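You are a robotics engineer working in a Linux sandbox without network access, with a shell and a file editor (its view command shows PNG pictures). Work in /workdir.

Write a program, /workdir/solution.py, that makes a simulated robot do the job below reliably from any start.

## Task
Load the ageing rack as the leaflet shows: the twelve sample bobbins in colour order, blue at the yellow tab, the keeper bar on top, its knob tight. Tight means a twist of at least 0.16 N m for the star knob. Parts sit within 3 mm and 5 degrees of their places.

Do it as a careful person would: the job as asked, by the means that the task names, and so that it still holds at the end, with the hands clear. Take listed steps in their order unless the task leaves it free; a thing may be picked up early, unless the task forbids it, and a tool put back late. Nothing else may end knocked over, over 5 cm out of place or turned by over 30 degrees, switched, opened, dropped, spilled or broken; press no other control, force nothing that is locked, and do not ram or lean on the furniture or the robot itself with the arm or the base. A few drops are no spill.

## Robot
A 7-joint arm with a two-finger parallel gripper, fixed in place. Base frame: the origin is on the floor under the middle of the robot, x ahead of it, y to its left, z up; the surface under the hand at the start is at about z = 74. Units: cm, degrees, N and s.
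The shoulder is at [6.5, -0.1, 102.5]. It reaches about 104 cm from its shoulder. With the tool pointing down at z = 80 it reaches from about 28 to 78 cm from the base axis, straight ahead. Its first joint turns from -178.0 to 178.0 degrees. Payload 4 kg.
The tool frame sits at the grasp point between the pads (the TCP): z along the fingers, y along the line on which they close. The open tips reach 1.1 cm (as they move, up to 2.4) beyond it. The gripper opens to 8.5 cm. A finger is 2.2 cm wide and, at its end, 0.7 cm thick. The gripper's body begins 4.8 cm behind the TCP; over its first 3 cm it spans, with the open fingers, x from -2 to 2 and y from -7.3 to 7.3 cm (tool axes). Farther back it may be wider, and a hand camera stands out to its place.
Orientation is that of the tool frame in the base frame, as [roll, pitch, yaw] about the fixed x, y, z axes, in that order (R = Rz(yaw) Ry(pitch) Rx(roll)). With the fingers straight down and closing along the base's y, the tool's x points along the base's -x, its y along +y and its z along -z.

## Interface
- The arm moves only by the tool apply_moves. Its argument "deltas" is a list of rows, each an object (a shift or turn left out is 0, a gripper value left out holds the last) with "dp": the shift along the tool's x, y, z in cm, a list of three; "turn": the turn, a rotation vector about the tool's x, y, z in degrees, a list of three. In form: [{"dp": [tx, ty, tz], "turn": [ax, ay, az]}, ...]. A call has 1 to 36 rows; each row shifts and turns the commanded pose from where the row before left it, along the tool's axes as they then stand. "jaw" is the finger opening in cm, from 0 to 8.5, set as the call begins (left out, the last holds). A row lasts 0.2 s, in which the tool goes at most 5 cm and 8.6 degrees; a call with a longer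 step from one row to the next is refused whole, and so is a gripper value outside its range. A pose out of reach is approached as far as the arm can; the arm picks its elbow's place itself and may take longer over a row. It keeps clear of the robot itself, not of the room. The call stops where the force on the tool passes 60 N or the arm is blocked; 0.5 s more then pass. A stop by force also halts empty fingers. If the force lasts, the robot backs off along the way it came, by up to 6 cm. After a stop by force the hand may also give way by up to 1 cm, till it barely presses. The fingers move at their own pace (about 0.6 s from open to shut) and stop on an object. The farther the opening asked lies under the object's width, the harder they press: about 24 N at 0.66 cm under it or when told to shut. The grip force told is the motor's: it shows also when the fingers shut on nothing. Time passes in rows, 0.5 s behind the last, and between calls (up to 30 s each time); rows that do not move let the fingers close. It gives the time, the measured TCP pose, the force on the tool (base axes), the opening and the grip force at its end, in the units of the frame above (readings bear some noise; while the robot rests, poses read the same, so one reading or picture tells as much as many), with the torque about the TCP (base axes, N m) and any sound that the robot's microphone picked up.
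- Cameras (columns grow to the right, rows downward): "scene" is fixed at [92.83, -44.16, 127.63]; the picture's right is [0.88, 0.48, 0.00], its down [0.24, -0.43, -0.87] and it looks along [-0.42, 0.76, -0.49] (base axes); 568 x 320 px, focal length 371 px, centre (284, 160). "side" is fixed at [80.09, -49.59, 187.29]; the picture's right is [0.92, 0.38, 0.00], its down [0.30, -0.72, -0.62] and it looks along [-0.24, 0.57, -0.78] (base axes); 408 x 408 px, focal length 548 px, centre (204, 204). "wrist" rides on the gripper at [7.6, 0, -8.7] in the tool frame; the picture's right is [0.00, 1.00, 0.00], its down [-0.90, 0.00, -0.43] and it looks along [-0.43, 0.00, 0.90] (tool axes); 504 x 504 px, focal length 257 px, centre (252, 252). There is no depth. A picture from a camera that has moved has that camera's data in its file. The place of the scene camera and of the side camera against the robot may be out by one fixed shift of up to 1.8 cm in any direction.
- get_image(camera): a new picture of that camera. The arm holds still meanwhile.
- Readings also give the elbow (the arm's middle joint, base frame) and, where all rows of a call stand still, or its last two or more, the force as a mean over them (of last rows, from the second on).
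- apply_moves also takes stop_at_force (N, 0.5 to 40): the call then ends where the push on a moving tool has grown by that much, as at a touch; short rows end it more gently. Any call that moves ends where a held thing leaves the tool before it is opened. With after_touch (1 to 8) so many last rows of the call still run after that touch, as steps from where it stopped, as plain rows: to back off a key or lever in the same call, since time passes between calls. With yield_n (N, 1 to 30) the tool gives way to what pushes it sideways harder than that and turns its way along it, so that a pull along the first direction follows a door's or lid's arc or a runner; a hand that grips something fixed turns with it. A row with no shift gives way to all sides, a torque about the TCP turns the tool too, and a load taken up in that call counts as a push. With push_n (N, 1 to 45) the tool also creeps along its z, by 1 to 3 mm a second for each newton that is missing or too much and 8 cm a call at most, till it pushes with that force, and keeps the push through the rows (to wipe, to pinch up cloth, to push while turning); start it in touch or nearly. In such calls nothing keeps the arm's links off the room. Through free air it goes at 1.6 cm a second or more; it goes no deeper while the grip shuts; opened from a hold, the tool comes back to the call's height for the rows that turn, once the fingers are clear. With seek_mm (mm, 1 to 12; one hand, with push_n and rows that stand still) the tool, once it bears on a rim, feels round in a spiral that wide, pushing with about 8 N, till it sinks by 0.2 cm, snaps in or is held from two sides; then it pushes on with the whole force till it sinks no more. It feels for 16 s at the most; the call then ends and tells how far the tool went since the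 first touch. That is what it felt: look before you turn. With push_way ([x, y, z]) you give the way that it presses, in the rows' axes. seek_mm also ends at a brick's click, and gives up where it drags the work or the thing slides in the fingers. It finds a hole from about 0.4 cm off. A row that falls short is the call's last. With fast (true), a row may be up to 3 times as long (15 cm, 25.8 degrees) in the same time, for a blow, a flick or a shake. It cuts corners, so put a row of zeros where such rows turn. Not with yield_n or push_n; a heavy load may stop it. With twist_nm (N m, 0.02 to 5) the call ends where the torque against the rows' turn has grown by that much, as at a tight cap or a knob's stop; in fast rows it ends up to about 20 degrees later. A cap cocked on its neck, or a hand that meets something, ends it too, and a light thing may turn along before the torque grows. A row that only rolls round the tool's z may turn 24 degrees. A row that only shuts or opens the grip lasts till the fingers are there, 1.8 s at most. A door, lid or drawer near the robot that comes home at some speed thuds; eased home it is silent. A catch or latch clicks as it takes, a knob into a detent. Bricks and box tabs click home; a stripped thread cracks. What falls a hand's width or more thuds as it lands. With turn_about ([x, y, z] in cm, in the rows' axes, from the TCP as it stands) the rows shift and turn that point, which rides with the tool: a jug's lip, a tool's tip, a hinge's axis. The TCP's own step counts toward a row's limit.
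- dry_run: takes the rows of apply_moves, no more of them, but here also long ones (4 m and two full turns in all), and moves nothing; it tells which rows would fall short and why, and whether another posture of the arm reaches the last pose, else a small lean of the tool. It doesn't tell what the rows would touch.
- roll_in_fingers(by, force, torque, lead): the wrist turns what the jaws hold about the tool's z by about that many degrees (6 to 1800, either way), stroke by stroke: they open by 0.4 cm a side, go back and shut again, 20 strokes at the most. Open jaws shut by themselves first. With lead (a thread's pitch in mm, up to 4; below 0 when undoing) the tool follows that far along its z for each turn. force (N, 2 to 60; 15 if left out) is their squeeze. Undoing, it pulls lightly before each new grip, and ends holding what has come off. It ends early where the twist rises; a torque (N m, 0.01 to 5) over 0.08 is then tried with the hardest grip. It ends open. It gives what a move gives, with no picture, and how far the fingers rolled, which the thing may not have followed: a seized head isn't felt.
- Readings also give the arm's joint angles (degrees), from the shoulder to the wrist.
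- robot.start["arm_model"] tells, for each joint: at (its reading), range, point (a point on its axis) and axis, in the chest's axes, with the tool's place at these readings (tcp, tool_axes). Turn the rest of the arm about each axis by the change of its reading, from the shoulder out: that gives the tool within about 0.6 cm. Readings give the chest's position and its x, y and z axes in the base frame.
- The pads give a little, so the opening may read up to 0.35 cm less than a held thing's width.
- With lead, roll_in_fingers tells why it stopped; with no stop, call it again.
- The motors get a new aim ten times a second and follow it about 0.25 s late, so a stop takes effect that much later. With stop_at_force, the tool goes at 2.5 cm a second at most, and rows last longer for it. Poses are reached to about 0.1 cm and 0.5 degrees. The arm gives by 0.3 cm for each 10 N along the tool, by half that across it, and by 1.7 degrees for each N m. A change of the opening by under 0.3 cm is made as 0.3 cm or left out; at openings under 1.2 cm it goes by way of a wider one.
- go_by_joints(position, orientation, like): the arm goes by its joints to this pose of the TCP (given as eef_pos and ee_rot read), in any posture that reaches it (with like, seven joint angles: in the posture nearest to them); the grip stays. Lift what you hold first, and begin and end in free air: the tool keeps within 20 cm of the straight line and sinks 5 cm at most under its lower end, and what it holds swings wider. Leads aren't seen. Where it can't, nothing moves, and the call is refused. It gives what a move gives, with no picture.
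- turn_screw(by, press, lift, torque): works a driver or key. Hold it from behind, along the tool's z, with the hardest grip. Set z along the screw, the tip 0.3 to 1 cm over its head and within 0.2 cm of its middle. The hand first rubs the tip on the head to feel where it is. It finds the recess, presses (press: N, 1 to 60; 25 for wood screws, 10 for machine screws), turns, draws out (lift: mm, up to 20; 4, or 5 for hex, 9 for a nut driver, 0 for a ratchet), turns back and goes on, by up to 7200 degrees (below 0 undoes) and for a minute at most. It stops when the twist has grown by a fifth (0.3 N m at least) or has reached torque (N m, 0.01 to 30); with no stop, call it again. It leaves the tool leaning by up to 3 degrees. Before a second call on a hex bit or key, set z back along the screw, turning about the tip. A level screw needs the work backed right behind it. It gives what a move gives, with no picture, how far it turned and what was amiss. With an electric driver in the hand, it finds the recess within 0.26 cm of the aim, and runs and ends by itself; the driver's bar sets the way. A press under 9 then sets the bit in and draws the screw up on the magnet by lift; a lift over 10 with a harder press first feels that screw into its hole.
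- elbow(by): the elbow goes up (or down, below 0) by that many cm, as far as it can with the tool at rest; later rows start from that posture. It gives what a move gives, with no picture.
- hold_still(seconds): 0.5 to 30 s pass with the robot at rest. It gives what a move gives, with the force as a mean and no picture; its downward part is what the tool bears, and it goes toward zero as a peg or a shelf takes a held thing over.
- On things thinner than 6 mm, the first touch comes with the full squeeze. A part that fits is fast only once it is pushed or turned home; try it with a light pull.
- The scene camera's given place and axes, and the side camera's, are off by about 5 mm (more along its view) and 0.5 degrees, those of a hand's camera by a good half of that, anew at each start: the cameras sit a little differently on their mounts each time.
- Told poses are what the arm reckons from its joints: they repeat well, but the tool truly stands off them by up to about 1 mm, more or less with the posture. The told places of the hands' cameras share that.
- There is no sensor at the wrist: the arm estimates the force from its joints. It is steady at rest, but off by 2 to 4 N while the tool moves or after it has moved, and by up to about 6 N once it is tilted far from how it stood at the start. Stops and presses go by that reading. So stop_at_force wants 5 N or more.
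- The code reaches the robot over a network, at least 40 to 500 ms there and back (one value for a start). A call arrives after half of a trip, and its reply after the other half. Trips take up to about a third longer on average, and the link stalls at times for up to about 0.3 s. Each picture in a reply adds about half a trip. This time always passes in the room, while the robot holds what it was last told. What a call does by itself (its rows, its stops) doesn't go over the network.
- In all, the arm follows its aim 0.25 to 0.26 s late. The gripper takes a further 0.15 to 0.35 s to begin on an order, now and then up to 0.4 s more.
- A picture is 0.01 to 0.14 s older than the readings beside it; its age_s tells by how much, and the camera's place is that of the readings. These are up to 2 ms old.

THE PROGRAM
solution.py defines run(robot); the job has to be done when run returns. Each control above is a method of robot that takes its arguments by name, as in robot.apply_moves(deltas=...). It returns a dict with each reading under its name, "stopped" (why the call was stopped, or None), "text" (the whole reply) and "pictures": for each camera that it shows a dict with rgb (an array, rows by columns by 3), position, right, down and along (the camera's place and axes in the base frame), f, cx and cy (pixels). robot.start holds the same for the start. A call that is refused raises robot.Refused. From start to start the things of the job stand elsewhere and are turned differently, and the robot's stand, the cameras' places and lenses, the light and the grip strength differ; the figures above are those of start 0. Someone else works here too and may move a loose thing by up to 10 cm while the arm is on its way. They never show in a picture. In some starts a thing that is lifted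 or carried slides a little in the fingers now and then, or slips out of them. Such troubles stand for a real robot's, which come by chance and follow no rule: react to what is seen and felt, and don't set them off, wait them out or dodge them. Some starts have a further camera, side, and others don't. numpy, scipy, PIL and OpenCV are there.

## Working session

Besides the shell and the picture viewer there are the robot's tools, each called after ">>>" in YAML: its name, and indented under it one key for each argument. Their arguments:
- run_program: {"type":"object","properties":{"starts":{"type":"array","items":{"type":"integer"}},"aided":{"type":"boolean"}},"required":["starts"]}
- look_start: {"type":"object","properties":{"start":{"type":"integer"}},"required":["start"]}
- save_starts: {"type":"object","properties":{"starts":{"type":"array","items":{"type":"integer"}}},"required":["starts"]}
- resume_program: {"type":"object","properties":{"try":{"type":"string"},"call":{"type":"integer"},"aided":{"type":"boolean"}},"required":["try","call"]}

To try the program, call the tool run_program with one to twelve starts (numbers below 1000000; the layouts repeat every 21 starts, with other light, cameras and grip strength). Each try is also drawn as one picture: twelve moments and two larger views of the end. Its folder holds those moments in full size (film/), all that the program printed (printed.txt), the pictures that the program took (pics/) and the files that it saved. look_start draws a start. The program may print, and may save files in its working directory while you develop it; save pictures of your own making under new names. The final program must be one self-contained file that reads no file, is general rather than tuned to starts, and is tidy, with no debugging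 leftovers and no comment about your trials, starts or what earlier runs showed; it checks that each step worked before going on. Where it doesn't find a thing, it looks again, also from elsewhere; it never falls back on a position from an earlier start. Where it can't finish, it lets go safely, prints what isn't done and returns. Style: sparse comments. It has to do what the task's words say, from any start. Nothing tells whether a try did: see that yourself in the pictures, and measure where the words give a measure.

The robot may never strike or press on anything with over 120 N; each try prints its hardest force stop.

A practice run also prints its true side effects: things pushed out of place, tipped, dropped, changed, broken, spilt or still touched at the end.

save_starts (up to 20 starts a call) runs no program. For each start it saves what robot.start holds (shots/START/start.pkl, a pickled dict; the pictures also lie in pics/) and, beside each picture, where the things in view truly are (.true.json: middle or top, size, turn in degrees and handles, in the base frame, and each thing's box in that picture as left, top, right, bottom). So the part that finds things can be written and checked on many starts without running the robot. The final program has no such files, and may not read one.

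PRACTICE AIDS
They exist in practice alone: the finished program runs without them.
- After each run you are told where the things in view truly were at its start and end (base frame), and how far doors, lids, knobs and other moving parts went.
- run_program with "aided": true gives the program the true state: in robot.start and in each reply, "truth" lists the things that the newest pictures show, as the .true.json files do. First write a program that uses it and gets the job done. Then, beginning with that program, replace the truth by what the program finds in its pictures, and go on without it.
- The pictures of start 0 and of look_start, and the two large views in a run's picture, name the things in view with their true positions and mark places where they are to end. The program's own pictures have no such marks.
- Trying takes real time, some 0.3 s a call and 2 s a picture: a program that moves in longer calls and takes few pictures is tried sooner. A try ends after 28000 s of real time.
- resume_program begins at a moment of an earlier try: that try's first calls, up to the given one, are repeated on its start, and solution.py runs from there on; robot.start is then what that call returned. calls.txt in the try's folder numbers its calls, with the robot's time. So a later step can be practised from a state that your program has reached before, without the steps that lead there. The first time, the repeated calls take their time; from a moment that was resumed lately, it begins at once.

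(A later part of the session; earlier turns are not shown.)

```bash
cd /workdir && sed -n 1060,1584p solution.py
```

```text
    def views_round(self, point):
        x, y, _ = (point - self.origin) @ yawed(self.yaw)
        return [view for dx, dy in ((-8, -10), (8, -10), (7, 2), (-7, 2))
                for view in self.view_from(self.at(x + dx, min(y + dy, 12), 27), self.yaw + 90, LEAN)]

    # ------------------------------------------------------------ finding

    def find_rack(self):
        arm = self.arm
        arm.follow([(at_height(arm.p, max(arm.p[2], TABLE_GUESS + 36)), arm.axes)], jaw=8.5)
        for radius, azimuth in ((42, 35), (44, 10), (44, 60), (50, 35), (44, -20), (44, 90)):
            arm.by_joints(at_height(arm.shoulder + flat(azimuth) * radius, TABLE_GUESS + 38), attitude(azimuth, 30),
                          [azimuth, 10, 0, 90, 0, 55, 0])
            views = [self.picture()]
            found = spot_rack(views, arm.shoulder + flat(azimuth) * (radius + 7))
            if found is None:
                continue
            self.place_rack(*found)
            for x in np.arange(-42, 43, 14):
                views += self.view_from(self.at(x, -8, 39), self.yaw + 90, 30)
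            if self.calibrate(views) >= 8:
                return views
        raise Failed("the rack was not found")

    def calibrate(self, views):
        origin, yaw, self.mount, count = fit_rack(views, self.origin, self.yaw, self.mount, True)
        self.place_rack(origin, yaw)
        for view in views:
            view.mount(self.mount)
            self.balance(view)
        return count

    def survey(self):
        wide = self.find_rack()
        self.fixtures = [wedge(*card) for card in find_cards(wide, self.origin, self.yaw)]
        close = []
        for x, y, z, head, lean in ((9, 0, 23, 160, LEAN), (0, 5, 24, 90, 0), (2, -1, 30, 0, LEAN),
                                    (-12, -1, 20, 0, LEAN), (-2, -1, 20, 0, LEAN), (8, -1, 20, 0, LEAN)):
            close += self.view_from(self.at(x, y, z), self.yaw + head, lean)
        if self.calibrate(wide + close) < 20:
            raise Failed("the rack could not be measured")
        for part in self.parts:
            part.centre = part.seat
        self.note_bobbins(wide, self.origin, 54)
        self.homes = [part.centre for part in self.parts if part.known]
        rest = at_height(self.origin, self.table + BAR_REST + KEEPER.half)
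        for score, centre, axes in find_level(wide, KEEPER, rest, 40, np.arange(0, 180, 1.5), 0.25)[:1]:
            if score > 0.55:
                self.bar.see(centre, axes)
                self.fixtures += [box(at_height(centre + axes[:, 0] * x, self.table), axes, halves) for x, halves in
                                  ((-7.5, [0.8, 3.3, BAR_REST]), (0, [7.5, 0.9, 0.5]), (7.5, [0.8, 3.3, BAR_REST]))]
        self.note_knob(wide, self.origin, 50)

    def inspect_rack(self):
        """Finds out where the rack stands now; gives the views taken."""
        for height in (25, 37, 25):
            views = [view for x, y in ((-15, -9), (-5, -4), (5, -9), (15, -4))
                     for view in self.view_from(self.at(x, y, height), self.yaw + 90, LEAN)]
            fits = [fit_rack(views, *start, self.mount, False)
                    for start in ((self.origin, self.yaw), spot_rack(views, self.origin)) if start]
            origin, yaw, _, count = max(fits, key=lambda fit: fit[3])
            shift = apart(origin, self.origin) + 0.25 * abs(wrap(yaw - self.yaw))
            if count >= 7 and shift > 0.22:
                self.place_rack(at_height(origin, self.origin[2]), yaw)
            if count >= 7 and shift < 2 and height < 30:
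                break
        return views

    def rack_shows(self, view):
        """Whether a number, the plate's edge or a seated bobbin shows in a view right where it should."""
        axes = yawed(self.yaw)
        for k, pixel in read_numbers(view, self.origin, axes):
            number = self.at(*NUMBERS[k])
            if np.linalg.norm(view.project(number) - pixel) < 0.15 * view.scale(number):
                return True
        for shape, centre in [(RACK, self.origin)] + [(BOBBIN, p.seat) for p in self.parts[:len(ORDER)] if p.done]:
            if view.sees(centre + shape.top[0] @ axes.T).sum() > (12 if shape is RACK else 40):
                found, _, support = fit_part([view], shape, centre, axes, LEVEL * 0.3)
                if support > 0.5 and apart(found, centre) < 0.4:
                    return True
        return False

    def inspect_bobbins(self):
        """Checks that all the bobbins sit on their spindles."""
        views = self.inspect_rack()
        for part in self.parts[:len(ORDER)]:
            centre, _, support = fit_part(views, BOBBIN, part.seat, np.eye(3), LEVEL)
            part.done = part.known = support > 0.4 and apart(centre, part.seat) < 0.5
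        return all(part.done for part in self.parts[:len(ORDER)])

    def note_bobbins(self, views, centre, half):
        """Takes in the loose bobbins that stand on the table in the views; gives those seen. A bobbin on a new
        place is told by its colour, for which one view isn't enough."""
        loose = [part for part in self.parts if part.shape is BOBBIN and not part.done]
        others = self.fixtures + self.plate + [part.solid(part.centre, part.axes) for part in self.parts
                                               if part.known and part not in loose]
        found = [middle for middle in find_standing(views, at_height(centre, self.table + BOBBIN.half), half)
                 if distances(middle[None], others)[0] > 1.0]
        costs = np.zeros((len(found), len(loose)))
        for i, middle in enumerate(found):
            colour = top_colour(views, middle + UP * BOBBIN.half)
            for k, part in enumerate(loose):
                gap = apart(middle, part.centre) if part.known else 5.0
                costs[i, k] = -9 if gap < 1.2 else min(mismatch(colour, TINTS[part.name]), 8) + 6 * (gap > 14)
        seen = {i: loose[k] for i, k in zip(*linear_sum_assignment(costs)) if costs[i, k] < (4.5 if views[1:] else 0)}
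        for i, part in seen.items():
            part.see(found[i])
        self.strays = [middle for i, middle in enumerate(found) if i not in seen]
        return list(seen.values())

    def note_knob(self, views, centre, half):
        others = self.solids(but=self.knob)
        for score, middle, axes in find_level(views, KNOB, at_height(centre, self.table + KNOB.half), half,
                                              np.arange(0, 72, 9)):
            top = middle + UP * KNOB.half
            if (score > 0.4 and distances(middle[None], others)[0] > 1.0 and not has_hole(views, top)
                    and mismatch(top_colour(views, top, (0.7, 1.2)), TINTS["knob"]) < 4):
                self.knob.see(middle, axes)
                return True
        return False

    def search(self, part):
        """Looks for a part that may lie anyhow: where it was last, then all over the table."""
        best = (DOUBTFUL, None, None)
        for place in [part.centre] + [self.at(x, y) for x, y in ((0, 0), (-28, -4), (28, -4), (-36, 14), (36, 14),
                                                                (0, 14), (-52, -4))]:
            for _ in range(3):
                found = self.find_in(self.views_round(place), part, at_height(place, self.table))
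                if found[0] < DOUBTFUL or apart(found[1], place) < 9:
                    break
                place = found[1]
            best = max(best, found, key=lambda item: item[0])
            if best[0] >= SURE:
                break
        if best[1] is None:
            raise Failed(f"the {part} was not found")
        part.see(*best[1:])

    def find_in(self, views, part, place):
        """The best pose (score, middle, axes) of a lost part in the views."""
        if len(views) > 1 and part in self.note_bobbins(views, place, 26):
            part.known = False
            return 2 * SURE, part.centre, part.axes
        solids = [solid for solid in self.solids() if solid not in self.pins]
        solids.append(box(place - UP * 5, np.eye(3), [999, 999, 5]))
        tips = np.array([self.at(x, y, SPINDLE_H) for x, y, _ in SPINDLES]
                        + [self.at(x, 0, PIN_H) for x in (-PIN_X, 0, PIN_X)])

        def borne(score, centre, axes):
            """Takes off a pose's score for sinking into things or floating."""
            gap = distances(centre + part.shape.points @ axes.T, solids).min()
            air = min(gap, part.solid(centre, axes)(tips).min())
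            return score - np.clip(-gap - 0.45, 0, 0.5) - 0.4 * np.clip(air - 0.6, 0, 1), centre, axes

        bar = self.bar.centre + KEEPER.points @ self.bar.axes.T if self.bar.known else []
        poses = (find_fallen_bar(views, place, 24) if part.shape is KEEPER else
                 find_fallen(views, part.shape, part.name, place, 25, solids, bar)) if len(views) > 1 else []
        score, centre, axes = max([borne(*pose) for pose in poses] + [(0.0, place, None)], key=lambda item: item[0])
        if score < DOUBTFUL:
            return score, centre, axes
        if part.tilt(axes[:, 2]) < 12:
            centre, axes, _ = fit_part(views, part.shape, centre, axes, LOOSE * 0.3)
        if part.tilt(axes[:, 2]) < 4:
            axes = yawed(bearing(axes[:, 0]))
        return score, centre, axes

    def confirm(self, part):
        """Looks whether a part that stood in the open still does; tells whether all is as it was."""
        before, strays = part.centre, len(self.strays)
        if part.shape is KEEPER and part.level:
            freedom = motions(np.eye(3)[:2], [UP * 2])
            centre, axes, support = fit_part([self.picture()], KEEPER, before, part.axes, freedom, 0.5)
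            found = support > 0.5
            if found:
                part.see(centre, axes)
        elif not part.level or abs(before[2] - self.table - part.shape.half) > 0.4 or part.failures > 3:
            found = True
        elif part.shape is BOBBIN:
            found = part in self.note_bobbins([self.picture()], before, 15)
        else:
            found = self.note_knob([self.picture()], before, 14)
        if not found:
            raise Retry("it is no longer there")
        return apart(part.centre, before) < 0.5 and len(self.strays) <= strays

    # ------------------------------------------------------------ taking and leaving

    def righting(self, part, axis):
        """The lean at which a part with this axis in the tool frame is set down best, and its tilt then."""
        leans = np.arange(-30, 60.1, 2.5)
        up = np.c_[np.sin(np.radians(leans)), np.zeros(len(leans)), -np.cos(np.radians(leans))]
        cos = up @ axis if part.shape is KNOB else abs(up @ axis)
        tilts = np.degrees(np.arccos(np.clip(cos, -1, 1)))
        best = (tilts + 0.01 * abs(leans - LEAN)).argmin()
        return leans[best], tilts[best]

    def bar_grasps(self, bar):
        """Ways to take the bar by its edges, as (cost, p, axes, opening, fit to go straight to the rack)."""
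        frame = bar.axes @ (np.eye(3) if bar.axes[2, 2] > 0 else turn([180, 0, 0]))
        rolled = np.degrees(np.arctan2(frame[2, 1], frame[2, 2]))
        for slant in (0,) if bar.level else rolled * np.arange(0, 1.1, 0.25):
            deeper = 1.3 * np.sin(np.radians(abs(slant)))
            for head, along, opening in itertools.product((0, 180), (0, 0.7, -0.7, 1.4, -1.4), (6.6, 5.4)):
                basis = frame @ turn([-slant, 0, 0]) @ yawed(head)
                cost = 0.003 * abs(wrap(bearing(basis[:, 0]) - self.yaw)) + along ** 2 + 0.05 * abs(slant)
                yield (cost + 0.3 * (opening < 6), bar.centre + basis @ [along - 0.3, 0, 1.77 - deeper],
                       basis @ attitude(0, LEAN), opening, abs(slant) < 10)

    def round_grasps(self, part):
        """The same for a bobbin or the knob, taken across its round, by its ends or by one flange."""
        axis = part.axes[:, 2]
        closings = [(y, 2 * part.shape.radius) for y in ring(1, 36)[0] @ part.axes.T]
        if not part.level:
            closings += [(axis, 2 * part.shape.half), (-axis, 2 * part.shape.half)]
        for y, width in closings:
            if abs(y[2]) > 0.65:
                continue
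            z = unit(y * y[2] - UP)
            for lean in (0,) if part.on_stud else (LEAN, 15, 35, 45, 55, 0, -15, -30):
                axes = np.c_[np.cross(y, z), y, z] @ turn([0, lean, 0])
                azimuth = self.arm.azimuth(part.centre)
                cost = 0.002 * abs(wrap(bearing(axes[:, 0]) - azimuth + 30)) + 1.5 * y[2] ** 2
                best_lean, reach = (0, 1.7) if part.shape is KNOB else (LEAN, 1.1)
                direct = part.level and (lean == 0 if part.shape is KNOB else lean > 0)
                if part.level:
                    cost += 0.03 * abs(lean - best_lean) + 2 * (not direct and part.shape is KNOB)
                else:
                    tilt = self.righting(part, axis @ axes)[1]
                    cost += 0.012 * tilt + 1.3 * (tilt > 27) + 5 * (tilt > 110) + 0.004 * abs(lean)
                back = UP if part.level else -axes[:, 2]
                shifts = [(0, 0 * back), (0.5, 0.5 * back)]
                if part.shape is BOBBIN and abs(y @ axis) > 0.9:
                    shifts[1:] = [(0.3, 0.8 * back), (0.7, 1.7 * back)]
                elif part.shape is BOBBIN and not part.level:
                    shifts += [(1.2, 2.0 * axis), (1.2, -2.0 * axis)]
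                for (more, shift), (tight, extra) in itertools.product(shifts, ((0, 2.2), (0.3, 1.0))):
                    yield cost + more + tight, part.centre + back * reach + shift, axes, width + extra, direct

    def plan_seat(self, part, centre, lean):
        """The best pose for seating a part that is held at a lean with its middle at `centre`, or None."""
        width = 2 * part.shape.radius
        spheres, options = np.vstack([hand_shape(width), hand_shape(width + 0.9)]), []
        for cost, head in SEAT_HEADS[part.shape]:
            axes = attitude(self.yaw + head, lean)
            options.append((cost, part.seat - axes @ centre, axes, spheres))
        return self.choose(options, self.solids(but=part), (0, 0.8, 1.6, 3, 5))

    def plan_grasp(self, part):
        options, shapes, onward, closed = [], {}, {}, hand_shape(2 * part.shape.radius)
        tried = [axes for centre, axes in part.tried if apart(centre, part.centre) < 1]
        for cost, p, axes, opening, direct in (self.bar_grasps if part.shape is KEEPER else self.round_grasps)(part):
            if opening not in shapes:
                shapes[opening] = np.vstack([hand_shape(opening), closed[closed[:, 2] > 0]])
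            p = at_height(p, max(p[2], self.table + 0.12 + depth(shapes[opening], axes)))
            cost += 1.5 * sum(np.trace(axes.T @ other) > 2.85 for other in tried)
            if direct and part.shape is BOBBIN:
                key = round(self.arm.stance(p, axes)[1]), round(p[2] - part.centre[2], 1)
                if key not in onward:
                    onward[key] = (self.plan_seat(part, (part.centre - p) @ axes, key[0]) or [np.inf])[0]
                direct = onward[key] < 3.2
                cost += 0.6 * min(onward[key], 4.0)
            elif part.shape is BOBBIN:
                cost += 2.4
            options.append((cost, p, axes, shapes[opening], opening, direct))
        best = self.choose(options, self.solids(but=part))
        if best is None:
            raise Failed(f"the {part} is out of reach")
        return best[1], best[2], best[4], best[5]

    def pick(self, part):
        """Takes a part; tells whether it is held so that it can go straight to the rack."""
        arm = self.arm
        for _ in range(5):
            p, axes, opening, direct = self.plan_grasp(part)
            offset, way = p - part.centre, way_up(axes)
            part.tried.append((part.centre, axes))
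            self.travel(p + way * 8.5, axes, opening)
            arm.raise_elbow()
            if self.confirm(part):
                self.moved(arm.aim(part.centre + offset + way * 4, axes))
                if self.confirm(part):
                    break
            part.tried.pop()
        else:
            raise Retry("it keeps moving")
        p = part.centre + offset
        arm.aim(p, axes, step=1.0, stop_at_force=8)
        if arm.measured()[0][2] > p[2] + 0.6:
            arm.shift(way * 4, step=2.0)
            if part is self.bar and part.centre[2] < self.table + 1.4:
                self.drag_bar()
            raise Retry("a finger met something")
        arm.grip(0)
        widths = (2 * part.shape.radius, 2 * part.shape.half) if not part.level else (2 * part.shape.radius,)
        if not any(-0.75 < arm.width - width < 0.35 for width in widths):
            arm.grip(opening)
            arm.shift(way * 6, step=2.0)
            raise Retry("the fingers missed it")
        p, axes = arm.measured()
        part.centre = part.centre - axes[:, 1] * ((part.centre - p) @ axes[:, 1])
        self.hold, part.tried = Hold(part, p, axes, arm.width), []
        return direct

    def drag_bar(self):
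        """Draws the bar under the hand along its length past the plate's end, with the shut fingers on its top."""
        arm, centre, along = self.arm, self.bar.centre, flat(bearing(self.bar.axes[:, 0]))
        way = max((along * (end - along @ (centre - self.origin)) for end in (-22, 22)),
                  key=lambda way: apart(centre + way, self.knob.centre))
        arm.grip(0)
        arm.aim(centre + UP * 2 - arm.axes[:, 2] * tip_reach(0), arm.axes, step=1.0, stop_at_force=6)
        arm.shift(-UP * 2, step=0.4, stop_at_force=6)
        arm.shift(way, step=0.7, push_n=8, push_way=(-UP @ arm.axes).tolist())
        arm.shift(UP * 6, step=2.0)
        arm.p, arm.axes = arm.measured()

    def release(self):
        self.moved()
        self.arm.grip(self.hold.width + 0.9)
        self.hold = None
        self.moved(self.arm.shift(UP * 8, step=2.0))

    def set_down(self):
        """Puts what is held on a free spot of the table, as nearly upright as the arm can turn it."""
        arm, hold = self.arm, self.hold
        part = hold.part
        lean, tilt = self.righting(part, hold.axes[:, 2])
        if 27 < tilt < 75 and part.shape is not KEEPER:
            lean = min((-30, 0, 30, 60), key=lambda l: abs((attitude(0, l) @ hold.axes)[2, 2]))
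        spheres = np.vstack([hold.spheres, hand_shape(hold.width + 0.9)])
        room = hold.centre + ring(5.0, 10)[0] @ attitude(0, lean)
        spheres = np.vstack([spheres, dots(room, 1.0)])
        spots = self.homes + [(home + self.origin) / 2 + flat(bearing(home - self.origin)) * 11 for home in self.homes]
        options = []
        for spot in spots:
            edge = max(-12 - ((spot - self.origin) @ yawed(self.yaw))[1], 0)
            for head in arm.azimuth(spot) + np.arange(-90, 91, 15):
                axes = attitude(head, lean)
                p = at_height(spot - axes @ hold.centre, self.table + depth(spheres[:-10], axes))
                cost = 0.02 * apart(spot, arm.p) + 0.2 * edge + 0.1 * max(apart(spot, arm.shoulder) - 64, 0)
                cost += 1.5 * sum(apart(p, other) < 5 for other, _ in part.tried)
                options.append((cost + 0.002 * swing(axes, arm.axes), p, axes, spheres))
        best = self.choose(options, self.solids(but=part))
        if best is None:
            raise Failed(f"there is no room to set the {part} down")
        part.tried.append(best[1:3])
        self.travel(best[1] + UP * 5, best[2])
        arm.shift(-UP * 5.3, step=0.5, stop_at_force=7)
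        part.known, part.tried = False, []
        self.release()

    def look_in_hand(self):
        """Measures how the held part sits in the fingers; tells whether that succeeded."""
        part, view = self.hold.part, self.picture()
        self.moved()
        if not part.failures and not self.rack_shows(view):
            raise Retry("the rack seems to have moved")
        p, axes = self.arm.measured()
        across = axes[:, 1]
        along = np.cross(UP, across)
        shifts = [along * (0.5 if part.shape is KEEPER else 0.2), across * 0.15, UP * 0.5]
        spins = [] if part.shape is BOBBIN else [UP * 3]

        def merit(fit):
            centre, posed, support = fit
            plain = grooves(view, centre, posed) if part.shape is BOBBIN else 0.0
            return support + 0.7 * plain - np.abs((centre - part.centre) @ np.c_[along, UP]) @ [0.3, 0.05]

        starts = [(part.centre + along * a - UP * down, part.axes @ yawed(yaw))
                  for down in np.arange(0, part.shape.half + 0.8, 0.4) for a in (0, -0.35, 0.35)
                  for yaw in ((0, 24, 48) if part.shape is KNOB else (0,))]
        best = max((fit_part([view], part.shape, *start, motions(shifts, spins)) for start in starts), key=merit)
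        free = max((fit_part([view], part.shape, best[0], turn(across * pitch) @ best[1],
                             motions(shifts, spins + [across * 8])) for pitch in (0, -6, 6, -14, 14)), key=merit)
        if part.shape is KEEPER or (merit(free) > merit(best) + 0.15 and part.tilt(free[1][:, 2]) > 4):
            best = free
        if best[2] < 0.4:
            return False
        part.see(*best[:2])
        self.hold.update(p, axes)
        return True

    # ------------------------------------------------------------ fitting

    def carry_to_rack(self, part, height):
        """Brings the held part over its seat."""
        best = self.plan_seat(part, self.hold.centre, self.arm.stance(self.arm.p, self.arm.axes)[1])
        if best is None:
            raise Failed(f"the place of the {part} is out of reach")
        self.travel(best[1] + UP * height, best[2])

    def over_seat(self, part, height, nudge=np.zeros(3)):
        """Sets the held part upright right over its seat."""
        axes = self.arm.measured()[1]
        righted = tipped(part.axes[:, 2] * np.sign(part.axes[2, 2])).T
        if part.shape is KEEPER:
            righted = yawed(wrap(self.yaw - bearing((righted @ part.axes)[:, 0]), 180)) @ righted
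        axes = righted @ axes
        self.moved(self.arm.aim(part.seat + nudge + UP * height - axes @ self.hold.centre, axes, step=1.0))

    def lower(self, part, to):
        """Lowers the held part till it bears; gives how far it then is above the height `to`."""
        self.arm.shift(UP * (to - 0.25 - part.centre[2]), step=0.4, stop_at_force=7)
        self.moved()
        return part.centre[2] - to

    def slide_on(self, part, height):
        """Slides the held bobbin or bar down its spindle or pins; tells whether it went all the way."""
        for nudge in np.array([[0, 0, 0], [0, 0, 0], [0, -0.12, 0], [0.12, 0, 0], [0, 0.12, 0], [-0.12, 0, 0]]):
            for _ in range(3):
                if not self.look_in_hand() or part.tilt(part.axes[:, 2]) > 20:
                    return False
                askew = part.tilt(part.axes[:, 2]) > 1.5 or part.centre[2] < part.seat[2] + height - 0.5
                self.over_seat(part, height, yawed(self.yaw) @ nudge)
                if not askew or part.shape is BOBBIN:
                    break
            left = self.lower(part, part.seat[2])
            if left < 0.3 * height:
                return True
            self.moved(self.arm.shift(UP * (height - left), step=1.0))
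        return False

    def check_seated(self, part):
        view = self.picture()
        axes = yawed(self.yaw) if part.shape is KEEPER else np.eye(3)
        centre, axes, support = fit_part([view], part.shape, part.seat, axes, motions(np.eye(3) * 0.5))
        part.see(centre, axes)
        if support < 0.5 or not part.seated:
            raise Retry("it doesn't sit on its place")

    def load_bobbin(self, part):
        self.carry_to_rack(part, SPINDLE_H + SAG + 0.9)
        if not self.slide_on(part, SPINDLE_H + 0.7):
            raise Retry("it would not go on its spindle")
        self.release()
        self.check_seated(part)

    def load_bar(self, part):
        height = PIN_H - BOBBIN_H + 0.7
        if part.failures:
            self.moved(self.arm.shift(UP * 6, step=2.0))
            self.look_in_hand()
        self.carry_to_rack(part, height + 1.6)
        if not self.slide_on(part, height):
            raise Retry("it would not go on the pins")
        self.release()
        self.check_seated(part)

    def load_knob(self, part):
        caught = part.on_stud and not self.arm.shift(UP * 1.2, step=0.15, stop_at_force=6)
        if not caught:
            touch = self.origin[2] + PIN_H + KNOB.half
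            height = touch - part.seat[2]
            self.carry_to_rack(part, height + SAG)
            if self.look_in_hand() and not part.level:
                raise Retry("it sits askew in the fingers")
            self.over_seat(part, height + 0.7)
            if self.lower(part, touch - 0.6) < 0:
                raise Retry("it missed the stud")
        self.arm.rest(3, push_n=6)
        self.moved()
        self.hold = None
        self.tighten(part)

    def tighten(self, part):
        arm, rolled, tight = self.arm, 0.0, False
        while not tight and rolled < 3400 and arm.width > KNOB_R:
            arm.call("roll_in_fingers", by=720, lead=1.25, torque=TORQUE, force=20)
            turned = abs(arm.reading["fingers rolled"])
            tight = "twist" in (arm.reading["stopped"] or "") and turned < 30
            rolled += max(turned, 200)
        self.moved(arm.shift(UP * 8, step=2.0))
        views = self.views_round(part.seat)
        fits = [fit_part(views, KNOB, part.seat + UP * dz, yawed(yaw), LOOSE) for yaw in (0, 24, 48) for dz in (0, 0.8)]
        centre, axes, support = max(fits, key=lambda fit: fit[2])
        part.see(centre, axes)
        if not tight or support < 0.5 or not part.seated:
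            raise Retry("it is not tight on the bar")

    def fit(self, part):
        """One attempt at a part."""
        if self.hold:
            self.set_down()
        if part is self.bar and not part.failures and not self.inspect_bobbins():
            raise Retry("a bobbin is missing")
        if not part.known:
            self.inspect_rack()
            self.search(part)
        if part.on_stud:
            part.see(at_height(part.seat, part.centre[2]))
        if part is self.knob or not part.seated:
            if not self.pick(part):
                raise Retry("it has to be set down first")
            {BOBBIN: self.load_bobbin, KEEPER: self.load_bar, KNOB: self.load_knob}[part.shape](part)
        part.done = True

    def withdraw(self):
        """Puts down what is still held and takes the hand clear."""
        for _ in range(4):
            if self.hold:
                with contextlib.suppress(Failed, Retry, self.robot.Refused):
                    self.set_down()
        if self.origin is not None:
            self.arm.shift(UP * max(self.table + 24 - self.arm.p[2], 0), step=2.0)

    def work(self):
        try:
            self.survey()
            while part := next((part for part in self.parts if not part.done), None):
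                try:
                    self.fit(part)
                except Retry as trouble:
                    print(f"{part}: {trouble}")
                    part.known, part.failures = False, part.failures + 1
                    if part.failures > 24:
                        raise Failed(f"the {part} could not be fitted")
        except (Failed, Retry, self.robot.Refused) as trouble:
            left = [str(part) for part in self.parts if not part.done]
            print(f"Stopped: {trouble}. Not fitted: {', '.join(left)}.")
        else:
            print("The rack is loaded and its knob is tight.")
        self.withdraw()


def run(robot):
    Job(robot).work()
```

```bash
cd /workdir && printf '\n' >> src/a_core.py && python final.py && grep -n -B3 -e '-- pictures' solution.py && python -m py_compile solution.py && cp solution.py final_v3.py && md5sum solution.py
```

```text
1585 lines; long: [] ['            cost += 1.5 * sum(np.trace(axes.T @ other) > 2.85 for other in tried)']
306-    return poses or [(stops[-1][0], attitude(*stops[-1][1]))]
307-
308-
309:# ---------------------------------------------------------------- pictures
e2a1235eb2fa06885da47386a449f83c  solution.py
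```

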